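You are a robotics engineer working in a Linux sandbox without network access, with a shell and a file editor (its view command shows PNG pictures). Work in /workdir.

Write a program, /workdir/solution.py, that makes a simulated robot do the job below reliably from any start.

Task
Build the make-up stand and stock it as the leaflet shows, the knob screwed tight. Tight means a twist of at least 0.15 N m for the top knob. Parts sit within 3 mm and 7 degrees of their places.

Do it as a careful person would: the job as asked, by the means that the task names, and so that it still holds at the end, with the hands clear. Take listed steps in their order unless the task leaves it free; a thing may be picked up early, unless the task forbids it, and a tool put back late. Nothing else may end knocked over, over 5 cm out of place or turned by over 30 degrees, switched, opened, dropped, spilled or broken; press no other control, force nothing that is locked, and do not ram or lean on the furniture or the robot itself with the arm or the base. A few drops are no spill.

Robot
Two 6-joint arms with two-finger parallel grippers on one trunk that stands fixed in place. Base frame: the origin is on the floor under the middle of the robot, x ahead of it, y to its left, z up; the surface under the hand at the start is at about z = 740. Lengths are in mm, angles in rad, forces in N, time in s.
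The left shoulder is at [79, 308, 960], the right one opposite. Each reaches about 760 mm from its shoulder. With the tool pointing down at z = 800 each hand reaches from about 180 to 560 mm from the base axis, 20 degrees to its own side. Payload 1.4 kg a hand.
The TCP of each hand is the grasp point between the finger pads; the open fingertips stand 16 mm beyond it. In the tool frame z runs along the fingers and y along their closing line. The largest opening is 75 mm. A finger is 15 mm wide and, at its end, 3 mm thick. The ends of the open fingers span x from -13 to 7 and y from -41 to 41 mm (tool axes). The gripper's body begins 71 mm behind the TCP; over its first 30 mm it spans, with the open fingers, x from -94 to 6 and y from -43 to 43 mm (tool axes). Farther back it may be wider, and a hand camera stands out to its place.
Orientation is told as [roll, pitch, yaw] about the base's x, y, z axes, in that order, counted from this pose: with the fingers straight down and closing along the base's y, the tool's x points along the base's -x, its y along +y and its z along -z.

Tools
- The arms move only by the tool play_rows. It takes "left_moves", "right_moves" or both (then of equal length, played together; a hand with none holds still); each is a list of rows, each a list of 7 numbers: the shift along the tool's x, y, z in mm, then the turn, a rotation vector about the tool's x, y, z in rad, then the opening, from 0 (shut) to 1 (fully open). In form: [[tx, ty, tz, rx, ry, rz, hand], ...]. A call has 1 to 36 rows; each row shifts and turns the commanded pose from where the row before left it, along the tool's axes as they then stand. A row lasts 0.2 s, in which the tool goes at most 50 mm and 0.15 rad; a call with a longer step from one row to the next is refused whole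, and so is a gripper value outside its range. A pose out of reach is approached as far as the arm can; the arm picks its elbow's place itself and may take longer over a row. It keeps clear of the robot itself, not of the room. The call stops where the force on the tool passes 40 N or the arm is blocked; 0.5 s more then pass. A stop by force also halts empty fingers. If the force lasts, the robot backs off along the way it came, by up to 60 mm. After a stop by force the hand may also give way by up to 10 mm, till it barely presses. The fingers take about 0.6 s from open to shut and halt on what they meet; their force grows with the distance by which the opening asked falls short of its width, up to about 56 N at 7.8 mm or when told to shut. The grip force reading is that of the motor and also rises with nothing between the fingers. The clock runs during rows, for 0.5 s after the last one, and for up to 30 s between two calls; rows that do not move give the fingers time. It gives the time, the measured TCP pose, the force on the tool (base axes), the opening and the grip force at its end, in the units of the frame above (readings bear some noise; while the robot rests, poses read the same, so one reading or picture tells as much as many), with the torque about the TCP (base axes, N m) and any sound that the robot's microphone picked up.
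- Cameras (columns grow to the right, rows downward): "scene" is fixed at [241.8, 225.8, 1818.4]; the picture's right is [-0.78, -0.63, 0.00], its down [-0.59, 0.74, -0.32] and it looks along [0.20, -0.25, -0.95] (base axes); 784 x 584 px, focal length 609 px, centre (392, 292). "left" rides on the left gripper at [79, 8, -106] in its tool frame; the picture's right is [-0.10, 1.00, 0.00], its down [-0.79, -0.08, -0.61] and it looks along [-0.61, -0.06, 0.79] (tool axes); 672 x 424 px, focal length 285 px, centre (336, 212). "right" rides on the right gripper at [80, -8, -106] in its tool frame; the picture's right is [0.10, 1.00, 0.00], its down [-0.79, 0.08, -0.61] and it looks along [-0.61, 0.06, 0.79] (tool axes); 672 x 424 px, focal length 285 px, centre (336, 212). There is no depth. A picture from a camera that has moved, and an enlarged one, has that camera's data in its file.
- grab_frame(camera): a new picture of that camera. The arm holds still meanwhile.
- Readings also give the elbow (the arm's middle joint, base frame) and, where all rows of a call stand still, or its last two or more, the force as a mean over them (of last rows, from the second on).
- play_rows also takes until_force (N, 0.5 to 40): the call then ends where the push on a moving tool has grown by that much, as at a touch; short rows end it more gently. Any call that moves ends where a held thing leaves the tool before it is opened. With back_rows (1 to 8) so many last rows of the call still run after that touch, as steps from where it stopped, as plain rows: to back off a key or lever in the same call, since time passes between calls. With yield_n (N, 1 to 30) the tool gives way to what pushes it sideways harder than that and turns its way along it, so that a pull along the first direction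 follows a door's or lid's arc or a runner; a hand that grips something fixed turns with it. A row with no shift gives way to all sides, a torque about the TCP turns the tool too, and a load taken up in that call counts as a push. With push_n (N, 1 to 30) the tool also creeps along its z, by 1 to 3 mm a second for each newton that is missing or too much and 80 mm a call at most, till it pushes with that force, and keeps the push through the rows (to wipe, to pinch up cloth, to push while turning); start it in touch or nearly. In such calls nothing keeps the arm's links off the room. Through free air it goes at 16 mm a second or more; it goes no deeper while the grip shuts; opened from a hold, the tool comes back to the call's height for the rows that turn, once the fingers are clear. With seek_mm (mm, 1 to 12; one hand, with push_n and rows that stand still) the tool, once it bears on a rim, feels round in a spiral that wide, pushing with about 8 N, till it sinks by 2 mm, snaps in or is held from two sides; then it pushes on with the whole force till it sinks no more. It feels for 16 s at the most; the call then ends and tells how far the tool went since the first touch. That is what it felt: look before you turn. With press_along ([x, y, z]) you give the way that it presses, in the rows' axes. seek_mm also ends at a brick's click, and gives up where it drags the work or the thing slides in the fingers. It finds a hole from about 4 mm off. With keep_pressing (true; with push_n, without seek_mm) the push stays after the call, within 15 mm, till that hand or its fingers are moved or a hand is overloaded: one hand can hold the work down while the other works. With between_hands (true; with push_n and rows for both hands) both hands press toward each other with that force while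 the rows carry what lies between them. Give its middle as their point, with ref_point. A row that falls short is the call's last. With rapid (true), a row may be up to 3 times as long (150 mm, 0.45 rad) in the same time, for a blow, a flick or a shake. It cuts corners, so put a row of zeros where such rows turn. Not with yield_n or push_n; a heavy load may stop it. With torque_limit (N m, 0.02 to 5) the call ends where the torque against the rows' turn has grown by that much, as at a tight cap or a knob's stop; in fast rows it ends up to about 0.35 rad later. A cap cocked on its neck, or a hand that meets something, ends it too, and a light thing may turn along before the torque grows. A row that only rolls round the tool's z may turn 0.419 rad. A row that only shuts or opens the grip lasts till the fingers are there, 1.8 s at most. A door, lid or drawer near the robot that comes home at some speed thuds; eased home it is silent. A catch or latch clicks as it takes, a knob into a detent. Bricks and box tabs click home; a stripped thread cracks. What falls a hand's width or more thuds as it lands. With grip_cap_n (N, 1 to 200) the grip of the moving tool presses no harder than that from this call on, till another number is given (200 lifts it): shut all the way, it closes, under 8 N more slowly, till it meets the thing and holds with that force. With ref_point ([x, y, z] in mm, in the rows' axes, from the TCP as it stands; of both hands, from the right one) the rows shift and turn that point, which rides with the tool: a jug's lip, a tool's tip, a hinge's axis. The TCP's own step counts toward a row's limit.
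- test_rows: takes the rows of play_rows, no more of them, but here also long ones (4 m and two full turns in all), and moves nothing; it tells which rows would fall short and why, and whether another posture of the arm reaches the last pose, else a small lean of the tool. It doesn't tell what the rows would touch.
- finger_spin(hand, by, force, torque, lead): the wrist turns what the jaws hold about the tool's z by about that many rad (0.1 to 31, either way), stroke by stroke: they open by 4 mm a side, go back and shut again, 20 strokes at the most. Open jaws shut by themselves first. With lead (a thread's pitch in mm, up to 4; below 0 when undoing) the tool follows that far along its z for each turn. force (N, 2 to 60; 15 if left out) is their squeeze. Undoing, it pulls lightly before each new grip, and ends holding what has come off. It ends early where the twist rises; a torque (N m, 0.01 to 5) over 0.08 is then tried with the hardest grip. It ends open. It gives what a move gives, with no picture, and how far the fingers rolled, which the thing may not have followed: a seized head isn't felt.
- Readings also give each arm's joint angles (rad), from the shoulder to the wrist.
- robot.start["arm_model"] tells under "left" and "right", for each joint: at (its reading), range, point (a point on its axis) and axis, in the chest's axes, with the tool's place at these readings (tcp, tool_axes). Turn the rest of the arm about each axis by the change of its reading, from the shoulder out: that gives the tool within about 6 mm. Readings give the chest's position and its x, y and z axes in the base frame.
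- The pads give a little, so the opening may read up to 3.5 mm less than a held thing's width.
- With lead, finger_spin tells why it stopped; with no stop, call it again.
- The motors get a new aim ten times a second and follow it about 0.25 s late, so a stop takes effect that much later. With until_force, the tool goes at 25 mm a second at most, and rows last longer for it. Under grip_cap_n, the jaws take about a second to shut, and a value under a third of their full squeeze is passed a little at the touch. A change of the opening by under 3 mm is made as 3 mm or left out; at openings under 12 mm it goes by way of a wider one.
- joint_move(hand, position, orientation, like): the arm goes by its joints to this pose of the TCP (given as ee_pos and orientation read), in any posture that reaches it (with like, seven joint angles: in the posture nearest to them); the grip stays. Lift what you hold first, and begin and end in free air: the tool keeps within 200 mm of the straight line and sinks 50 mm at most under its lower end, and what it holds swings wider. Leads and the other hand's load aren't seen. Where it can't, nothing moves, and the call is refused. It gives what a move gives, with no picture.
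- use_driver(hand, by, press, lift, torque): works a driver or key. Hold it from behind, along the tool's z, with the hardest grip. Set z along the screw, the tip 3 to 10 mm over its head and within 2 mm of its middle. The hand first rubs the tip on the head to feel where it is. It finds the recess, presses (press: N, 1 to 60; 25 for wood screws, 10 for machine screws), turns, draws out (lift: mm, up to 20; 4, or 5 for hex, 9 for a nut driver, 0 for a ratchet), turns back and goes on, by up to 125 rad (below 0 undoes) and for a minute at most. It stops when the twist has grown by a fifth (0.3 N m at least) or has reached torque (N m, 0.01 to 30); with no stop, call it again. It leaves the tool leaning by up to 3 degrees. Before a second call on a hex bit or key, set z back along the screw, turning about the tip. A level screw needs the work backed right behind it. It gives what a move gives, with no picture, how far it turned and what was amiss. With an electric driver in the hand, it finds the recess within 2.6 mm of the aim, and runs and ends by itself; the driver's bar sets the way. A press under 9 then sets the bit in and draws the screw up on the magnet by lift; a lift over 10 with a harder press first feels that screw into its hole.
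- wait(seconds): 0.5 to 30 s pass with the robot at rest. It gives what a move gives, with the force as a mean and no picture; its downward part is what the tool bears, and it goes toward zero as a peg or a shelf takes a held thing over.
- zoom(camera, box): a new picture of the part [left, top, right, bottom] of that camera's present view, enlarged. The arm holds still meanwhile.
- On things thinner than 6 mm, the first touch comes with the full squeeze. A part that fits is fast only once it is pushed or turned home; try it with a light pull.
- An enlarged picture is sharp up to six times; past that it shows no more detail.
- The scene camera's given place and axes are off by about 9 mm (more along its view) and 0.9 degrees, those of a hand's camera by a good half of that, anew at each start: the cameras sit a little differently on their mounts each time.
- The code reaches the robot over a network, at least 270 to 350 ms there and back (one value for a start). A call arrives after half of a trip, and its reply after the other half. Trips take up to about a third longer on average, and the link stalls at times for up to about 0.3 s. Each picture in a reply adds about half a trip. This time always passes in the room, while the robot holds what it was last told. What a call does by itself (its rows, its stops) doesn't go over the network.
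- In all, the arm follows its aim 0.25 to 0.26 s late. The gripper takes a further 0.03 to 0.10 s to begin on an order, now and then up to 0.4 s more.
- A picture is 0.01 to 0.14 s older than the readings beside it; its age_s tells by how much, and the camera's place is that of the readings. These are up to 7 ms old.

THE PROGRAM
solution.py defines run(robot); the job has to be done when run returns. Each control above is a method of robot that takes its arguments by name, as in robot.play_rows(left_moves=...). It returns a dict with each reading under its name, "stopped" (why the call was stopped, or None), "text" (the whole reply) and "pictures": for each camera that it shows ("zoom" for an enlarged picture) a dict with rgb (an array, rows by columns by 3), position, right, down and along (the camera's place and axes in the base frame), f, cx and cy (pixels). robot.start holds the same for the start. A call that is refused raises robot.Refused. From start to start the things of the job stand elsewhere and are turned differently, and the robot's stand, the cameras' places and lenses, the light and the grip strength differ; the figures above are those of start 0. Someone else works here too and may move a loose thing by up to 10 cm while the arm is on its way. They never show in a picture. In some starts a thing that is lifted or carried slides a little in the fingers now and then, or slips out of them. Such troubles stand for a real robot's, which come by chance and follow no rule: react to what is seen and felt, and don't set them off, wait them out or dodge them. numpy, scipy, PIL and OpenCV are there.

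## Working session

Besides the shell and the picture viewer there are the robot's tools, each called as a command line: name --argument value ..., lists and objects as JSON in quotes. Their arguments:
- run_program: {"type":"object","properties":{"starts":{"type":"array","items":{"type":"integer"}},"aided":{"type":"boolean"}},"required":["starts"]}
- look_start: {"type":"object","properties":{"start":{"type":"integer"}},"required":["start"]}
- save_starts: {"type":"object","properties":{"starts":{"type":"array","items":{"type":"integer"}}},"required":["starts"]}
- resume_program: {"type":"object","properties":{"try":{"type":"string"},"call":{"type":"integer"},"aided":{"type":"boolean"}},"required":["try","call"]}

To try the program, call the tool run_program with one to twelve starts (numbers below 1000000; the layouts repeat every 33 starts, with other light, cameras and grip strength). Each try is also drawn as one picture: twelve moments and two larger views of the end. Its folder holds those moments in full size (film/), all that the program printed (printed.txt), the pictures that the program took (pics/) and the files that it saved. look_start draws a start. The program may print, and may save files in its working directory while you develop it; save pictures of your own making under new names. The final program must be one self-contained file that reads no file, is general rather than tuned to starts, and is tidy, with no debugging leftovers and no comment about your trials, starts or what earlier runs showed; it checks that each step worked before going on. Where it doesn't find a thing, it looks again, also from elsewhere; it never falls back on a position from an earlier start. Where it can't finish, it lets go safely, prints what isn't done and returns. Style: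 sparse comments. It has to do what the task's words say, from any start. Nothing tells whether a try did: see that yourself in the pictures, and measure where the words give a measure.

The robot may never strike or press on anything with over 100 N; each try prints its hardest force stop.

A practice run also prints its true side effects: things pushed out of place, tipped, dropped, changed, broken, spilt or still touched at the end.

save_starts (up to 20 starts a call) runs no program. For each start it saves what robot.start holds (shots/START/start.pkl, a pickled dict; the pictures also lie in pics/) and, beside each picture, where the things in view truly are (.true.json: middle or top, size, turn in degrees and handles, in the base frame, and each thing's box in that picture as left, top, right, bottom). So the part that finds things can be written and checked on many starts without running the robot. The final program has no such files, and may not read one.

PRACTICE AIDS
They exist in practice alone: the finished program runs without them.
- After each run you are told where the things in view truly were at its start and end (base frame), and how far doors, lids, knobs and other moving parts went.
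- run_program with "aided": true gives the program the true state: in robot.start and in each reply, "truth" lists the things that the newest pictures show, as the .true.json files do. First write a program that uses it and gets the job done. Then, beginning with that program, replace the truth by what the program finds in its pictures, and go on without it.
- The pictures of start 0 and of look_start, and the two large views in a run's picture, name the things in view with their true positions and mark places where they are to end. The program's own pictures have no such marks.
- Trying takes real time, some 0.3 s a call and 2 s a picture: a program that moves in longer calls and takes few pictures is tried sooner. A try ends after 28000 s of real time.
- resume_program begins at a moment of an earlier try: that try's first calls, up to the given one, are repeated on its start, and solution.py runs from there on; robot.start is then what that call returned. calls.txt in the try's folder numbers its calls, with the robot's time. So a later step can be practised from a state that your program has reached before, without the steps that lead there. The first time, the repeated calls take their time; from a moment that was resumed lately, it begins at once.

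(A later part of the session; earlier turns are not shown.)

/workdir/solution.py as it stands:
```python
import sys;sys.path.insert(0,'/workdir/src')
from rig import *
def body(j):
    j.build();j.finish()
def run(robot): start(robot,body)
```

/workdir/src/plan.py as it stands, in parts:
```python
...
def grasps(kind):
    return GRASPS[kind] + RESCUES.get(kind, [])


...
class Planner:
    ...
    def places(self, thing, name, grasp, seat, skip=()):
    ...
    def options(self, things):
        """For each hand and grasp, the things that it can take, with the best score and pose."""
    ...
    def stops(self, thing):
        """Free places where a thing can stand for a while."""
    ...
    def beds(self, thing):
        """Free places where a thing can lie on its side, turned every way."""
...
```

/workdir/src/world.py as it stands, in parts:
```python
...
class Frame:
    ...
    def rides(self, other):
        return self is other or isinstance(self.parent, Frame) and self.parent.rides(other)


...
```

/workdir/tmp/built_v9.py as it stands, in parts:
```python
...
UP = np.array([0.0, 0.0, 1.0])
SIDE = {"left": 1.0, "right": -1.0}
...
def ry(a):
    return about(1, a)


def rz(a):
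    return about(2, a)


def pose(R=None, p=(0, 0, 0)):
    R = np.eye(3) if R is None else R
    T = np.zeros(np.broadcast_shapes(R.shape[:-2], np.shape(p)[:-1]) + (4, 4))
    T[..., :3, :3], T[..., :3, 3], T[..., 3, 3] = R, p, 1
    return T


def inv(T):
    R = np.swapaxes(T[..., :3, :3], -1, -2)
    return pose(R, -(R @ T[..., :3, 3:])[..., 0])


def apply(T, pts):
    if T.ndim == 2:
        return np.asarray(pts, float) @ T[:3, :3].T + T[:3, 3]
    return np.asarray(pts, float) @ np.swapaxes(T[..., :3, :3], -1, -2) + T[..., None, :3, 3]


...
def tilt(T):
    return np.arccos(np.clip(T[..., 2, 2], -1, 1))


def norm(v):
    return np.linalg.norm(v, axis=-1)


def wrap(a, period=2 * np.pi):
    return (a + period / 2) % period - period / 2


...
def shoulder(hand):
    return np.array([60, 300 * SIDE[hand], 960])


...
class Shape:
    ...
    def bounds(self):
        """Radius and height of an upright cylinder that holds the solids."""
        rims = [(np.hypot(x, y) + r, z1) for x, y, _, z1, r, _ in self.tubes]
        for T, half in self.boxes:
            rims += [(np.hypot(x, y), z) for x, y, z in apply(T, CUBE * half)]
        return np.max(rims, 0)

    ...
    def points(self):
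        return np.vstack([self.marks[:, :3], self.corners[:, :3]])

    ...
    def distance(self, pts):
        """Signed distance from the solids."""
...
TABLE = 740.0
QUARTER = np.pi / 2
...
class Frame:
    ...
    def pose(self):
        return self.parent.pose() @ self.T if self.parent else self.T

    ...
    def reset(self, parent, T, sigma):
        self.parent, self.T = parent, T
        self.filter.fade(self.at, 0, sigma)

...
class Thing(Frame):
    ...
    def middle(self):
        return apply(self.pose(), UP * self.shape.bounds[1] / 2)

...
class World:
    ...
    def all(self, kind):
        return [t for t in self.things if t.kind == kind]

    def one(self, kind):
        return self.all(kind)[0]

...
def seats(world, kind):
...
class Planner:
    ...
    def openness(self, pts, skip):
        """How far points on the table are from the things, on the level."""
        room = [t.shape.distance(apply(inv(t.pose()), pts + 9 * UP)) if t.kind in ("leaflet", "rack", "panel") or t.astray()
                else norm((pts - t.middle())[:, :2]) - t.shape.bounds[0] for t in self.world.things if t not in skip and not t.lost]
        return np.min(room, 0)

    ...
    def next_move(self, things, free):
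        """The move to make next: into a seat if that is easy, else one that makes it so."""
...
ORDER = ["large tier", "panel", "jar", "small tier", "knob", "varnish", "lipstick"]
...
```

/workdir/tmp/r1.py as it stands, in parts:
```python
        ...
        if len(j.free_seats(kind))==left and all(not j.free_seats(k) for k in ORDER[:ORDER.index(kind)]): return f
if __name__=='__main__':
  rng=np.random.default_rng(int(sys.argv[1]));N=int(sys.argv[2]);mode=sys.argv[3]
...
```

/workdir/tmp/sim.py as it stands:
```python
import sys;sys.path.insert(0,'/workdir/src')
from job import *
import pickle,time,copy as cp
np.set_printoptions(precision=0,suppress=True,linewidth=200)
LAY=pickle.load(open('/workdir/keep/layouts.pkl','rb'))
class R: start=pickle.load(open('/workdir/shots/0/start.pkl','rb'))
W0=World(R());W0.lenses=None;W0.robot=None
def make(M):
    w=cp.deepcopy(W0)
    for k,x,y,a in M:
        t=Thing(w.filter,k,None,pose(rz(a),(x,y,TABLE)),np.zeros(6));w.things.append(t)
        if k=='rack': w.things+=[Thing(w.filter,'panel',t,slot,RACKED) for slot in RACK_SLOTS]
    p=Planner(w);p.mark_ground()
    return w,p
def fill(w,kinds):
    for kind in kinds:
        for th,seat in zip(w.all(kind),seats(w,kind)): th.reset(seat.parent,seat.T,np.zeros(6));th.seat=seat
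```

```bash
cd /workdir; for r in 71 104 137 170; do echo == $r; grep -h "MOVE\|TROUBLE\|blocked\|again\|found\|BUG" runs/041_start$r/log.txt | cut -c4-110 | grep -v "varnish\|lipstick"; done
```

```text
== 71
c21 t64 MOVE large tier [573.4 322.1] left lean 25 score 35 to [546.7  94.8 754. ]
c64 t129 MOVE panel [533.6 470.6] left lean 28 score 30 to [547.9 144.  758. ]
c96 t192 MOVE panel [497.8 472.2] left lean 40 score 25 to [597.1  93.4 758.1]
c123 t234 again
c142 t265 MOVE panel [574.4 469. ] left lean 40 score 29 to [500.3  96.6 758.1]
c171 t314 MOVE panel [612.4 468. ] left lean 33 score 36 to [536.3 471.8 748. ]
c194 t349 MOVE base [548.7  94.5] left lean 42 score 30 to [548.7  94.5 740.1]
c210 t385 MOVE panel [532.5 472.3] left lean 28 score 32 to [510.9 107.4 757.9]
c240 t438 MOVE jar [415.3 303.4] left lean 42 score 31 to [516.4  67.1 758. ]
c260 t471 MOVE jar [418.9 402. ] left lean 42 score 32 to [522.7 146.3 757.9]
c283 t510 MOVE base [558.8 104.8] left lean 42 score 29 to [535. 105. 740.]
c297 t540 MOVE jar [720.3 235.6] left lean 49 score 31 to [526.8 158.1 757.8]
c317 t575 MOVE base [535.1 102.4] left lean 42 score 29 to [535.1 102.4 740. ]
c332 t609 MOVE jar [673.2 502.8] left lean 49 score 30 to [528.  150.7 757.9]
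c353 t644 MOVE small tier [654.  -79.8] right lean 42 score 31 to [535.4  95.  834. ]
c394 t711 MOVE knob [712.7 133.8] left lean 49 score 25 to [532.9  90.9 860. ]
c601 t1192 TROUBLE stopped in row 4 (left hand): the held thing left the tool; the commanded pose is now th
== 104
c21 t64 MOVE large tier [569.8 324.5] left lean 25 score 35 to [543.5  96.9 754. ]
c57 t119 MOVE panel [532.4 472.3] left lean 28 score 30 to [546.5 144.3 758. ]
c86 t177 MOVE panel [497.5 473.4] left lean 40 score 25 to [597.   94.7 757.9]
c119 t232 MOVE panel [573.8 469.9] left lean 40 score 29 to [500.2  96.4 758.1]
c148 t283 MOVE panel [611.2 468.4] left lean 33 score 36 to [535.2 471.8 748. ]
c165 t310 again
c175 t324 MOVE base [548.2  94.7] left lean 42 score 29 to [548.2  94.7 740.1]
c191 t362 MOVE panel [531.4 472.4] left lean 22 score 32 to [501.  102.  757.9]
c220 t415 MOVE jar [418.8 401.5] left lean 42 score 31 to [508.7  62.1 758. ]
c240 t450 MOVE jar [415.2 303.2] left lean 42 score 32 to [511.2 141.2 758. ]
c260 t485 MOVE base [549.5 101. ] left lean 42 score 28 to [549.5 101.  740. ]
c276 t520 MOVE jar [719.8 234.5] left lean 49 score 32 to [506.1 152.6 757.8]
c296 t554 MOVE base [531.7 102.9] left lean 32 score 27 to [531.7 102.9 740. ]
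c312 t588 MOVE jar [673.9 501.2] left lean 49 score 30 to [519.5 153.9 757.9]
c333 t626 MOVE small tier [652.1 -81.3] right lean 42 score 31 to [531.3  98.3 834. ]
c357 t671 blocked
c360 t682 again
c365 t690 blocked
c377 t711 MOVE knob [711.2 129.7] left lean 50 score 26 to [500. 260. 740.]
c396 t760 MOVE knob [503.1 259.8] left lean 25 score 32 to [527.6  93.3 860. ]
== 137
c21 t62 MOVE large tier [572.2 322.7] left lean 25 score 35 to [544.9  96.  754. ]
c24 t68 MOVE large tier [572.9 323. ] left lean 25 score 35 to [545.   96.2 754. ]
c71 t136 MOVE panel [533.4 472. ] left lean 28 score 30 to [547.2 144.2 757.9]
c105 t203 MOVE panel [497.2 473.9] left lean 40 score 25 to [596.6  95.1 757.9]
c126 t237 again
c146 t268 MOVE panel [574.  470.5] left lean 40 score 29 to [499.7  97.6 758. ]
c172 t313 MOVE panel [612.5 469.1] left lean 33 score 36 to [536.5 472.6 748. ]
c193 t346 MOVE base [548.2  95.9] left lean 42 score 30 to [548.2  95.9 740. ]
c209 t382 MOVE panel [535.  473.3] left lean 28 score 32 to [502.6 103.9 757.9]
c236 t431 MOVE jar [418.8 402. ] left lean 42 score 31 to [507.8  63.3 757.9]
c239 t438 MOVE jar [481.5 329.1] left lean 42 score 31 to [507.9  63.3 757.9]
c258 t470 MOVE jar [415.1 303.9] left lean 42 score 32 to [514.3 142.  757.8]
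c281 t507 MOVE base [550.4 100.3] left lean 42 score 25 to [550.4 100.3 740. ]
c296 t539 MOVE jar [719.9 235.8] left lean 49 score 31 to [512.6 148.2 757.7]
c317 t572 MOVE base [535.1  97. ] left lean 42 score 29 to [535.1  97.  740. ]
c332 t604 MOVE jar [673.2 502.4] left lean 49 score 30 to [530.5 146.4 757.8]
c351 t638 MOVE small tier [652.7 -79.5] right lean 42 score 32 to [536.9  90.7 834. ]
c382 t690 MOVE knob [712.7 136.5] left lean 49 score 26 to [535.2  88.5 860.1]
c404 t736 blocked
== 170
c21 t64 MOVE large tier [566.7 327.9] left lean 25 score 35 to [541.4 100.3 753.9]
c60 t124 MOVE panel [489.6 477.4] left lean 22 score 30 to [543.7 148.5 757.9]
c88 t180 MOVE panel [532.3 474.6] left lean 40 score 24 to [595.4  98.3 757.9]
c108 t215 again
c127 t245 MOVE panel [567.3 472.9] left lean 34 score 30 to [499.3  99.1 758. ]
c154 t292 MOVE panel [600.8 471. ] left lean 33 score 36 to [524.7 474.4 748. ]
c174 t324 MOVE base [548.1  97.6] left lean 42 score 30 to [548.1  97.6 740. ]
c192 t363 MOVE panel [523.  474.3] left lean 22 score 32 to [498.6 101.8 758.1]
c217 t410 MOVE jar [417.7 403.6] left lean 42 score 31 to [505.6  61.4 758.1]
c220 t416 MOVE jar [414.3 305.3] left lean 42 score 30 to [505.7  61.3 758. ]
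c245 t459 MOVE jar [719.2 237.7] left lean 49 score 32 to [509.1 140.7 758. ]
c265 t495 MOVE base [547.6  99.7] left lean 42 score 28 to [547.6  99.7 740. ]
c280 t527 MOVE jar [383.3 357.3] left lean 42 score 32 to [501.2 152.3 757.8]
c301 t562 MOVE base [525.5 102.4] left lean 42 score 28 to [525.5 102.4 740. ]
c316 t595 MOVE jar [671.9 504.6] left lean 49 score 30 to [515.  153.5 757.9]
c336 t631 MOVE small tier [653.1 -77.9] right lean 42 score 32 to [524.5  98.1 834. ]
c347 t657 TROUBLE stopped in row 6 (right hand): the held thing left the tool; the commanded pose is now th
c357 t667 MOVE small tier [643.2 -51.4] right lean 48 score 32 to [522.7  95.1 834. ]
c398 t734 MOVE knob [711.6 135.5] left lean 49 score 27 to [521.7  94.1 860. ]
c415 t770 TROUBLE stopped in row 5 (left hand): the held thing left the tool; the commanded pose is now the
c428 t795 found knob [520.9  96.5 884.8] 0.47220358836468695
c646 t1296 again
```

```bash
cd /workdir/tmp && cp built_v9.py ../solution.py && cat r1.py | head -40; cat > s2.py <<'E'
from sim import *
def lying(t,xy,a,spin=0.):
    R=rz(a)@ry(QUARTER)@rz(QUARTER*(t.kind=='panel'))
    if t.kind=='knob': R=rz(a)@ry(QUARTER-0.17)
    p=np.r_[xy,TABLE-(t.shape.points@R[2]).min()]-(R@UP*t.shape.bounds[1]/2)*(1,1,0)
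    return pose(R,p)
def case(kind,seed):
    g=np.random.default_rng(seed);s=[0,1,2,5,8,9,11,13,14,15,18,19][g.integers(12)]
    w,p=make(LAY[s]);fill(w,ORDER[:ORDER.index(kind)]);b=w.one('base');b.T=b.T@pose(rz(g.uniform(0,QUARTER)))
    free=seats(w,kind);ts=w.all(kind);n=g.integers(len(ts))
    for th in ts[:n]:
        seat=free.pop(g.integers(len(free)));th.reset(seat.parent,seat.T,np.zeros(6));th.seat=seat
    t=ts[-1];home=t.pose()[:2,3];t.parent=None
    while 1:
        u=g.uniform();xy=home*u+b.T[:2,3]*(1-u)+g.normal(0,55,2);t.T=lying(t,xy,g.uniform(0,2*np.pi))
        pts=apply(t.T,t.shape.points)
        if cv2.pointPolygonTest(p.ground,tuple(xy),True)>-25 and min(o.shape.distance(apply(inv(o.pose()),pts)).min() for o in w.things if o is not t)>1.5 and p.openness(t.middle()[None]*(1,1,0)+TABLE*UP,[t])[0]>8: break
    return s,w,p,t,free
def play(w,p,t,free,n=7):
    o=[]
    for _ in range(n):
        for p.daring in(0,10,20):
            m=p.next_move([t],free)
            if m: break
        if not m: return False,o
        lab='F' if any(m.seat is f for f in free) else 'S' if m.thing.kind=='base' else 'o' if m.thing is not t else 'P' if getattr(m,'grasp',0) is None else 'b' if tilt(m.seat.rest)>1 else 'u'
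        o.append(lab+'!'*bool(p.daring))
        if lab=='F': return True,o
        m.thing.parent,m.thing.T=m.seat.parent,m.seat.T@m.seat.rest
    return False,o
if __name__=='__main__':
    kind=sys.argv[1]
    for seed in range(int(sys.argv[2]),int(sys.argv[3])):
        s,w,p,t,free=case(kind,seed);t0=time.time();mid=t.middle();b=w.one('base')
        info=f"{kind} {seed} L{s} at {mid[:2]} stand {norm((mid-b.middle())[:2]):.0f} open {p.openness(mid[None]*(1,1,0)+TABLE*UP,[t])[0]:.0f} far {min(norm((mid-shoulder(n))[:2]) for n in SIDE):.0f} axis {np.degrees(wrap(np.arctan2(t.T[1,2],t.T[0,2]))):.0f}"
        ok,o=play(w,p,t,free);print('OK ' if ok else 'BAD',info,' '.join(o),'%.0fs'%(time.time()-t0),flush=True)
E
export OMP_NUM_THREADS=1; (timeout 500 python s2.py knob 0 24 > o1.txt 2>&1 &  (timeout 250 python s2.py varnish 0 14; timeout 250 python s2.py jar 0 14) > o2.txt 2>&1; wait); cat o1.txt o2.txt
```

```text
import sys;sys.path.insert(0,'/workdir/src')
from rig import *
import glob,copy as cp
def load(f):
    j,st=pickle.load(open(f,'rb'))
    for t in j.world.things: t.shape=SHAPES[t.kind]
    j.plan.daring=0
    for k,v in j.seats.items():
        for s in v: s.tipped=k=='panel';s.rest=np.eye(4)
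    return j
def stage(run,kind,left):
    for f in sorted(glob.glob(f'/workdir/runs/{run}/ck/*.pkl'),key=lambda f:int(f.split('/')[-1][:-4])):
        j=load(f)
        if len(j.free_seats(kind))==left and all(not j.free_seats(k) for k in ORDER[:ORDER.index(kind)]): return f
if __name__=='__main__':
  rng=np.random.default_rng(int(sys.argv[1]));N=int(sys.argv[2]);mode=sys.argv[3]
  for kind in sys.argv[4:]:
    res=[]
    for run in ('022_start4','022_start6','023_start1','023_start12','024_start19'):
        f=stage(run,kind,1 if kind=='knob' else 2)
        for n in range(N):
            j=load(f);t=[t for t in j.world.all(kind) if t.seat is None][0]
            spots=j.plan.spots(0,10);spots=spots[j.plan.openness(spots,[t])>t.size()+4]
            p=spots[rng.integers(len(spots))]
            R=rz(rng.uniform(0,6.3))@(ry(QUARTER)@rz(QUARTER*(kind=='panel')) if mode=='lie' else ry(np.pi))
            T=pose(R,p-R@(UP*t.shape.bounds[1]/2));T[2,3]=TABLE-(t.shape.points@R[2]).min();t.parent=None;t.T=T
            t0=time.time();seq=''
            for k in range(5):
                m=j.plan.next_move([t],j.free_seats(kind))
                if not m: j.plan.daring=10;seq+="!";m=j.plan.next_move([t],j.free_seats(kind));j.plan.daring=0
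                if not m: seq+='X';break
                if m.thing is not t: m.thing.T=m.seat.T;seq+='m';continue
                t.parent,t.T=m.seat.parent,m.seat.T@m.seat.rest
                if m.seat in j.seats[kind]: seq+='S';break
                seq+='b' if tilt(m.seat.rest)>1 else 'u'
            res.append(f"{seq}"+(f"({p[0]:.0f},{p[1]:.0f},r{min(norm((p-shoulder(h))[:2]) for h in SIDE):.0f},o{j.plan.openness(p[None],[t])[0]:.0f})" if 'S' not in seq else '')+(f'[{time.time()-t0:.0f}s]' if time.time()-t0>15 else ''))
    print(kind,' '.join(res),flush=True)
BAD knob 0 L18 at [ 670. -154.] stand 285 open 154 far 628 axis -23 b! b 33s
BAD knob 1 L9 at [ 488. -115.] stand 115 open 27 far 466 axis 145  8s
BAD knob 2 L18 at [511. -89.] stand 192 open 46 far 497 axis -98 b 25s
OK  knob 3 L15 at [ 437. -162.] stand 267 open 45 far 401 axis 156 b b F 15s
OK  knob 4 L14 at [ 622. -351.] stand 423 open 139 far 565 axis -164 u F 1s
BAD knob 5 L14 at [593. -88.] stand 173 open 85 far 573 axis 138  7s
OK  knob 6 L9 at [ 494. -246.] stand 246 open 78 far 437 axis -54 F 1s
BAD knob 7 L19 at [ 425. -311.] stand 366 open 17 far 365 axis -46  6s
OK  knob 8 L14 at [ 520. -201.] stand 253 open 81 far 470 axis 141 u F 1s
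OK  knob 9 L9 at [ 456. -170.] stand 173 open 85 far 417 axis -30 F 1s
OK  knob 10 L15 at [ 482. -159.] stand 259 open 35 far 445 axis 49 b F 5s
OK  knob 11 L1 at [398. -87.] stand 165 open 77 far 399 axis -26 b F 16s
OK  knob 12 L13 at [ 342. -234.] stand 292 open 85 far 289 axis -51 b F 10s
BAD knob 13 L18 at [ 648. -115.] stand 240 open 152 far 617 axis -19 b! b 32s
OK  knob 14 L1 at [437. -47.] stand 110 open 22 far 454 axis -154 F 2s
OK  knob 15 L19 at [431. -78.] stand 140 open 48 far 433 axis 53 b b u F 15s
OK  knob 16 L11 at [ 397. -438.] stand 390 open 46 far 364 axis -71 b F 7s
BAD knob 17 L14 at [ 507. -272.] stand 322 open 16 far 448 axis 139  7s
BAD knob 18 L18 at [654. -40.] stand 180 open 91 far 649 axis 44 b! b 33s
OK  knob 19 L13 at [ 388. -240.] stand 294 open 68 far 333 axis -30 b F 7s
OK  knob 20 L18 at [ 630. -162.] stand 277 open 148 far 586 axis 26 b b F 18s
BAD knob 21 L5 at [668. 143.] stand 134 open 46 far 628 axis 4  7s
BAD knob 22 L15 at [ 536. -171.] stand 275 open 15 far 493 axis -160  7s
OK  knob 23 L0 at [359. -29.] stand 134 open 46 far 404 axis -53 b F 12s
OK  varnish 0 L18 at [421. -57.] stand 198 open 82 far 435 axis -66 F 0s
OK  varnish 1 L9 at [382. -16.] stand 109 open 21 far 429 axis 109 F 2s
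OK  varnish 2 L18 at [501. -10.] stand 117 open 29 far 528 axis 141 b F 12s
OK  varnish 3 L15 at [436. 222.] stand 134 open 46 far 384 axis -127 F 2s
BAD varnish 4 L14 at [593.   7.] stand 112 open 24 far 608 axis 63  7s
OK  varnish 5 L14 at [652.  55.] stand 162 open 55 far 641 axis -56 b u F 6s
OK  varnish 6 L9 at [374. -13.] stand 117 open 29 far 425 axis -117 F 1s
OK  varnish 7 L19 at [341. -22.] stand 165 open 77 far 396 axis 109 F 2s
OK  varnish 8 L14 at [606. 121.] stand 136 open 48 far 574 axis 87 F 2s
OK  varnish 9 L9 at [ 439. -112.] stand 123 open 35 far 423 axis 23 b F 15s
OK  varnish 10 L15 at [364. 144.] stand 134 open 46 far 342 axis -142 F 2s
OK  varnish 11 L1 at [ 451. -103.] stand 158 open 70 far 438 axis -26 b F 30s
OK  varnish 12 L13 at [455. -51.] stand 124 open 36 far 467 axis -119 F 1s
OK  varnish 13 L18 at [384. 130.] stand 160 open 72 far 366 axis -80 F 1s
OK  jar 0 L18 at [458. 219.] stand 144 open 56 far 406 axis -66 b u F 10s
OK  jar 1 L9 at [401. 362.] stand 373 open 24 far 347 axis -62 u F 2s
OK  jar 2 L18 at [634. 187.] stand 127 open 39 far 585 axis 68 b F 10s
OK  jar 3 L15 at [343. 284.] stand 236 open 103 far 283 axis 156 b F 13s
OK  jar 4 L14 at [425. -51.] stand 120 open 32 far 442 axis 63 b F 10s
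OK  jar 5 L14 at [384. -27.] stand 131 open 43 far 424 axis 22 b F 20s
OK  jar 6 L9 at [366. 126.] stand 177 open 34 far 352 axis -117 F 1s
OK  jar 7 L19 at [364. 196.] stand 193 open 64 far 321 axis 179 F 1s
OK  jar 8 L14 at [348.  93.] stand 148 open 60 far 355 axis -141 F 2s
OK  jar 9 L9 at [361. 278.] stand 307 open 104 far 302 axis -29 F 1s
OK  jar 10 L15 at [423. 280.] stand 192 open 42 far 363 axis -57 b F 10s
OK  jar 11 L1 at [385. -45.] stand 142 open 54 far 413 axis -26 F 1s
OK  jar 12 L13 at [367. 284.] stand 230 open 99 far 308 axis 93 F 1s
OK  jar 13 L18 at [557. 221.] stand 122 open 34 far 504 axis 1 b F 9s
```

```bash
cd /workdir/tmp && export OMP_NUM_THREADS=1; (timeout 400 python s2.py panel 0 20 > o1.txt 2>&1 &  (timeout 250 python s2.py lipstick 0 16) > o2.txt 2>&1; cat > s3.py <<'E'
from s2 import *
s,w,p,t,free=case('knob',0)
for step in range(3):
    print('at',t.middle(),np.degrees(np.arctan2(t.T[1,2],t.T[0,2])))
    for p.daring in(0,10,20):
        o=p.options([t]);print(p.daring,[(n[0],k,round(v[0][1])) for (n,k),v in o.items()])
        m=p.next_move([t],free)
        if m: break
    if not m: break
    m.thing.parent,m.thing.T=m.seat.parent,m.seat.T@m.seat.rest
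print([(k,round(np.degrees(np.pi-tilt(g.T))),round(g.T[2,3]),['%.0f'%p.places(t,n,g,free[0])[1].max() for n in SIDE]) for k,g in enumerate(grasps('knob'))])
print([s.T[:2,3] for s in p.beds(t)[::4]]);print([s.T[:2,3] for s in p.stops(t)])
E
python s3.py >> o2.txt; wait); cat o1.txt o2.txt
```

```text
BAD panel 0 L18 at [545. 363.] stand 263 open 45 far 489 axis -1  8s
OK  panel 1 L9 at [486. 175.] stand 175 open 87 far 444 axis -89 u S F 3s
BAD panel 2 L18 at [633. 200.] stand 136 open 48 far 582 axis 68  5s
OK  panel 3 L15 at [458. 354.] stand 256 open 67 far 402 axis 156 F 0s
OK  panel 4 L14 at [420. 235.] stand 197 open 63 far 366 axis 63 b u F 6s
OK  panel 5 L14 at [528. 218.] stand 172 open 84 far 475 axis -56 b u F 6s
OK  panel 6 L9 at [399. 138.] stand 166 open 64 far 375 axis -117 u F 1s
OK  panel 7 L19 at [471. 203.] stand 155 open 67 far 422 axis 130 F 0s
OK  panel 8 L14 at [500. 261.] stand 211 open 100 far 441 axis 87 S F 1s
OK  panel 9 L9 at [423. 302.] stand 309 open 55 far 363 axis -29 b u F 4s
BAD panel 10 L15 at [497. 325.] stand 225 open 94 far 437 axis -57  14s
OK  panel 11 L1 at [439. 281.] stand 236 open 66 far 380 axis -26 b u F 9s
OK  panel 12 L13 at [260. 256.] stand 239 open 145 far 205 axis 150 b F 5s
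BAD panel 13 L18 at [557. 231.] stand 132 open 44 far 501 axis 1  5s
OK  panel 14 L1 at [534. 315.] stand 269 open 103 far 475 axis -102 u F 1s
BAD panel 15 L19 at [490. 315.] stand 265 open 49 far 430 axis 7  9s
OK  panel 16 L11 at [540.  52.] stand 143 open 55 far 541 axis -45 F 0s
OK  panel 17 L14 at [495. 167.] stand 116 open 28 far 455 axis -29 b u F 4s
BAD panel 18 L18 at [646. 184.] stand 134 open 46 far 597 axis -128  5s
OK  panel 19 L13 at [400. 271.] stand 217 open 107 far 341 axis -26 F 0s
OK  lipstick 0 L18 at [ 468. -231.] stand 339 open 83 far 414 axis -66 F 1s
OK  lipstick 1 L9 at [ 460. -394.] stand 395 open 252 far 411 axis -62 b F 20s
OK  lipstick 2 L18 at [ 541. -160.] stand 260 open 113 far 501 axis 141 F 2s
OK  lipstick 3 L15 at [346. -73.] stand 225 open 83 far 365 axis 156 F 1s
OK  lipstick 4 L14 at [ 457. -204.] stand 256 open 168 far 409 axis 63 b F 17s
OK  lipstick 5 L14 at [555. -96.] stand 160 open 72 far 535 axis -56 b F 9s
OK  lipstick 6 L9 at [ 389. -173.] stand 200 open 33 far 353 axis -117 F 0s
OK  lipstick 7 L19 at [444. -87.] stand 144 open 56 far 439 axis 2 b F 17s
OK  lipstick 8 L14 at [ 321. -246.] stand 341 open 120 far 267 axis 158 b F 15s
OK  lipstick 9 L9 at [ 405. -293.] stand 305 open 217 far 345 axis -29 F 0s
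OK  lipstick 10 L15 at [406. -20.] stand 147 open 59 far 445 axis 122 b F 20s
OK  lipstick 11 L1 at [ 480. -157.] stand 207 open 81 far 443 axis -26 b F 22s
OK  lipstick 12 L13 at [477. -79.] stand 160 open 39 far 472 axis -119 F 1s
OK  lipstick 13 L18 at [ 530. -203.] stand 303 open 215 far 480 axis -67 b F 12s
OK  lipstick 14 L1 at [ 578. -152.] stand 220 open 132 far 538 axis -102 F 1s
OK  lipstick 15 L19 at [379. -20.] stand 131 open 43 far 424 axis -79 F 2s
at [ 670. -154.  753.] -23.373927436403466
0 [('r', 22, 10)]
10 [('r', 22, 10)]
at [ 500. -190.  754.] 14.036243467926479
0 [('r', 20, 11), ('r', 21, 12), ('r', 22, 12), ('r', 26, 6), ('r', 27, 6)]
at [ 500. -190.  754.] -165.96375653207355
0 [('r', 14, 11), ('r', 15, 12), ('r', 16, 11), ('r', 26, 6), ('r', 27, 6)]
10 [('r', 14, 11), ('r', 15, 12), ('r', 16, 11), ('r', 26, 6), ('r', 27, 6)]
20 [('r', 14, 11), ('r', 15, 12), ('r', 16, 11), ('r', 26, 6), ('r', 27, 6)]
[(0, 0, 28, ['-inf', '-inf']), (1, 15, 28, ['-inf', '-inf']), (2, 25, 28, ['14', '-inf']), (3, 34, 28, ['14', '-inf']), (4, 42, 28, ['14', '-inf']), (5, 49, 28, ['15', '14']), (6, 50, 31, ['15', '14']), (7, 54, 30, ['15', '14']), (8, 57, 30, ['15', '14']), (9, 60, 30, ['15', '14']), (10, 64, 29, ['14', '14']), (11, 68, 28, ['14', '14']), (12, 42, 27, ['-inf', '-inf']), (13, 48, 28, ['-inf', '-inf']), (14, 55, 27, ['-inf', '-inf']), (15, 70, 26, ['-inf', '-inf']), (16, 90, 24, ['-inf', '-inf']), (17, 50, 28, ['14', '14']), (18, 56, 27, ['14', '14']), (19, 63, 27, ['14', '14']), (20, 90, 24, ['-inf', '-inf']), (21, 110, 22, ['-inf', '-inf']), (22, 126, 21, ['-inf', '-inf']), (23, 138, 21, ['-inf', '-inf']), (24, 127, 3, ['-inf', '-inf']), (25, 138, 3, ['-inf', '-inf']), (26, 90, 15, ['-inf', '-inf']), (27, 90, 15, ['-inf', '-inf'])]
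[array([440., 320.]), array([440., 290.]), array([470., 320.]), array([ 500., -190.]), array([ 530., -190.]), array([470., -70.])]
[array([500., 260.]), array([500., 290.]), array([470., 260.]), array([500., 320.]), array([530., 260.]), array([470., 230.]), array([440., 230.]), array([500., -40.]), array([470., -70.]), array([440., -70.]), array([530., -70.]), array([500., -40.]), array([500., -70.]), array([ 440., -100.]), array([560., -70.]), array([ 560., -100.])]
```

```bash
cd /workdir && for f in runs/0[234]*/log.txt; do awk -v f=${f:5:13} '/MOVE/{k=$5; if(k=="large"||k=="small")k=k"T"} /TROUBLE/{s=$0; sub(/.*TROUBLE /,"",s); sub(/stopped in row [0-9]+ \([a-z]+ hand\): /,"",s); printf "%s %s %s: %s\n", f, $2, k, substr(s,1,32)} /## .* found /{printf "%s %s    %s\n", f,$2,substr($0,index($0,"found"),48)}' $f; done | grep -v "not go\|free way\|out of reach" | sed 's/_start/_/; s/\/[a-z.]* / /' | head -90; ls runs/0[234]*/log.txt | wc -l
```

```text
022_6 c498 varnish: it has moved
022_6 c513 varnish: the fingers are held up
022_6 c530 varnish: the fingers are held up
022_6 c547 varnish: the fingers are held up
022_6 c640 lipstick: it has moved
022_6 c651 lipstick: it has moved
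022_6 c668 lipstick: the fingers are held up
023_1 c252 jar: the force on the tool passed its
024_14 c222 jar: the held thing left the tool; th
024_14 c291 jar: it is not to be found
024_14 c317 jar: it is not to be found
024_14 c343 jar: it is not to be found
024_14 c369 jar: it is not to be found
024_14 c395 jar: it is not to be found
025_14 stopped jar: the held thing left the tool; th
027_14 c347    found panel [450.8 345.3 757.8] 72.2249208836061
027_14 c356    found panel [527.7 264.1 778. ] 0.00776120763004
027_14 c365    found varnish [647.   41.6 774. ] 0.007433300274
027_14 c374    found jar [352.4 300.2 759.5] 89.99301689674459
027_14 c388    found lipstick [ 451.9 -415.4  750.1] 90.0096045
027_14 c401    found knob [ 619.2 -339.6  755. ] 0.003866253980
031_14 c506    found varnish [378.4 -61.8 753.2] 90.00423654160
031_14 c558    found knob [ 648.2 -336.   754.1] 76.75213097020
032_15 c340 smallT: the grip is amiss
033_5 c650 smallT: it sticks
033_7 c557 varnish: it is gone
033_7 c569    found varnish [ 689.3 -204.5  774. ] 0.002525265
033_9 c560 lipstick: it is gone
033_9 c572    found lipstick [ 685.4 -386.7  776. ] 0.02069583
034_13 c285 panel: it is gone
034_13 c297    found panel [431.8 109.2 775. ] 91.8454541546668
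034_13 c395    found panel [425.4 119.  773.5] 85.9751922617758
034_13 c449    found panel [424.6 125.  775.9] 89.4637944633043
034_36 c30 largeT: the held thing left the tool; th
034_40 c629 varnish: it is gone
034_40 c641    found varnish [ 689.9 -201.9  774. ] 0.002273179
034_42 c330 smallT: the held thing left the tool; th
034_42 c355 smallT: the held thing left the tool; th
034_43 c377 base: the held thing left the tool; th
034_43 c425    found panel [506.1 112.6 794.3] 0.21578484679679
034_43 c437    found panel [453.3  72.2 796.6] 0.43155420799567
034_43 c451    found jar [414.   85.5 776.4] 1.643867008602429
034_43 c460    found jar [422.8 162.7 776.7] 0.7380556003697591
034_43 c496 panel: something is in the way
034_43 c510 panel: something is in the way
034_43 c528 panel: the grip is amiss
034_43 c583    found panel [477.9 169.1 795.8] 0.19206104412662
034_43 c618    found panel [475.   72.2 798.1] 89.9445632167347
034_43 c638 panel: something is in the way
034_43 c652    found jar [436.8 160.9 776.7] 0.3326937429836873
034_43 c669    found jar [435.4  82.  776.4] 1.536310508291497
034_43 c678    found jar [437.  160.6 776.4] 0.438909556531681
034_43 c684 panel: something is in the way
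034_43 c713    found jar [437.6 159.4 776.6] 0.3619199382491083
034_43 c730    found panel [473.4  69.9 798.2] 0.74197217505143
034_43 c735 panel: something is in the way
034_43 c764    found jar [438.1 159.1 776.7] 0.1644307601881818
034_43 c795    found panel [475.6  70.7 796.2] 0.38767599468536
034_43 c801 panel: something is in the way
034_43 c821    found panel [484.3 173.1 796.5] 0.09198042825041
034_43 c830    found jar [437.7  85.6 776.6] 0.5833770043727062
034_43 c835 panel: something is in the way
034_51 c379 largeT: the held thing left the tool; th
034_51 c720 largeT: it sticks
041_170 c347 smallT: the held thing left the tool; th
041_170 c415 knob: the held thing left the tool; th
041_170 c428    found knob [520.9  96.5 884.8] 0.472203588364686
041_71 c601 varnish: the held thing left the tool; th
041_71 c614    found varnish [424.9 104.2 753.2] 90.00779904789
43
```

```bash
cd /workdir/tmp && cat > s3.py <<'E'
from s2 import *
for kind,seeds in(('knob',(1,5,7,17,21,22)),('varnish',(4,)),('panel',(0,2,10,13,15,18))):
  for seed in seeds:
    s,w,p,t,free=case(kind,seed);p.daring=0;t0=time.time()
    f=lambda:[(n[0],k) for (n,k),v in p.options([t]).items()]
    print(kind,seed,t.middle()[:2],f(),'%.2fs'%(time.time()-t0),end=' -> ')
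    near=sorted((o for o in w.things if o is not t and not o.parent),key=lambda o:o.shape.distance(apply(inv(o.pose()),t.middle()[None]))[0])
    for o in near[:5]:
        for x in w.things:
            if x.rides(o): x.lost=True
        r=f();print(o.kind,(o.middle()-t.middle())[:2],len(r),end='; ')
        if len(r)>3: break
    print()
E
OMP_NUM_THREADS=1 python s3.py
```

```text
knob 1 [ 488. -115.] [] 0.40s -> base [  2. 115.] 11; 
knob 5 [593. -88.] [] 0.29s -> base [-103.  139.] 10; 
knob 7 [ 425. -311.] [] 0.08s -> lipstick [-27.  -4.] 1; lipstick [ 56. -25.] 9; 
knob 17 [ 507. -272.] [] 0.13s -> varnish [-24. -17.] 2; lipstick [-70. -40.] 2; varnish [-120.   70.] 2; lipstick [-96. 119.] 5; 
knob 21 [668. 143.] [] 0.07s -> base [-128.  -40.] 1; leaflet [121.  28.] 1; varnish [-228. -109.] 1; varnish [-271.  -44.] 1; varnish [-276.   35.] 1; 
knob 22 [ 536. -171.] [] 0.13s -> lipstick [-11.  23.] 4; 
varnish 4 [593.   7.] [] 0.31s -> base [-103.   43.] 4; 
panel 0 [545. 363.] [('l', 28), ('l', 29), ('l', 30)] 0.05s -> jar [-64.  -5.] 3; rack [-18. 143.] 3; jar [-103. -100.] 3; jar [-163.  -25.] 5; 
panel 2 [633. 200.] [] 0.09s -> base [ -93. -100.] 0; leaflet [ 153. -176.] 0; varnish [  47. -138.] 0; jar [-191.   64.] 0; small tier [ -12. -265.] 0; 
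panel 10 [497. 325.] [('l', 28), ('l', 29), ('l', 30), ('l', 34)] 0.08s -> rack [ 49. 125.] 6; 
panel 13 [557. 231.] [('l', 26), ('l', 27)] 0.11s -> base [ -16. -131.] 5; 
panel 15 [490. 315.] [('l', 34)] 0.06s -> rack [ 9. 82.] 3; jar [-69. -40.] 6; 
panel 18 [646. 184.] [] 0.11s -> base [-105.  -84.] 2; leaflet [ 141. -161.] 2; varnish [  35. -122.] 2; small tier [ -24. -249.] 2; jar [-203.   80.] 2; 
```

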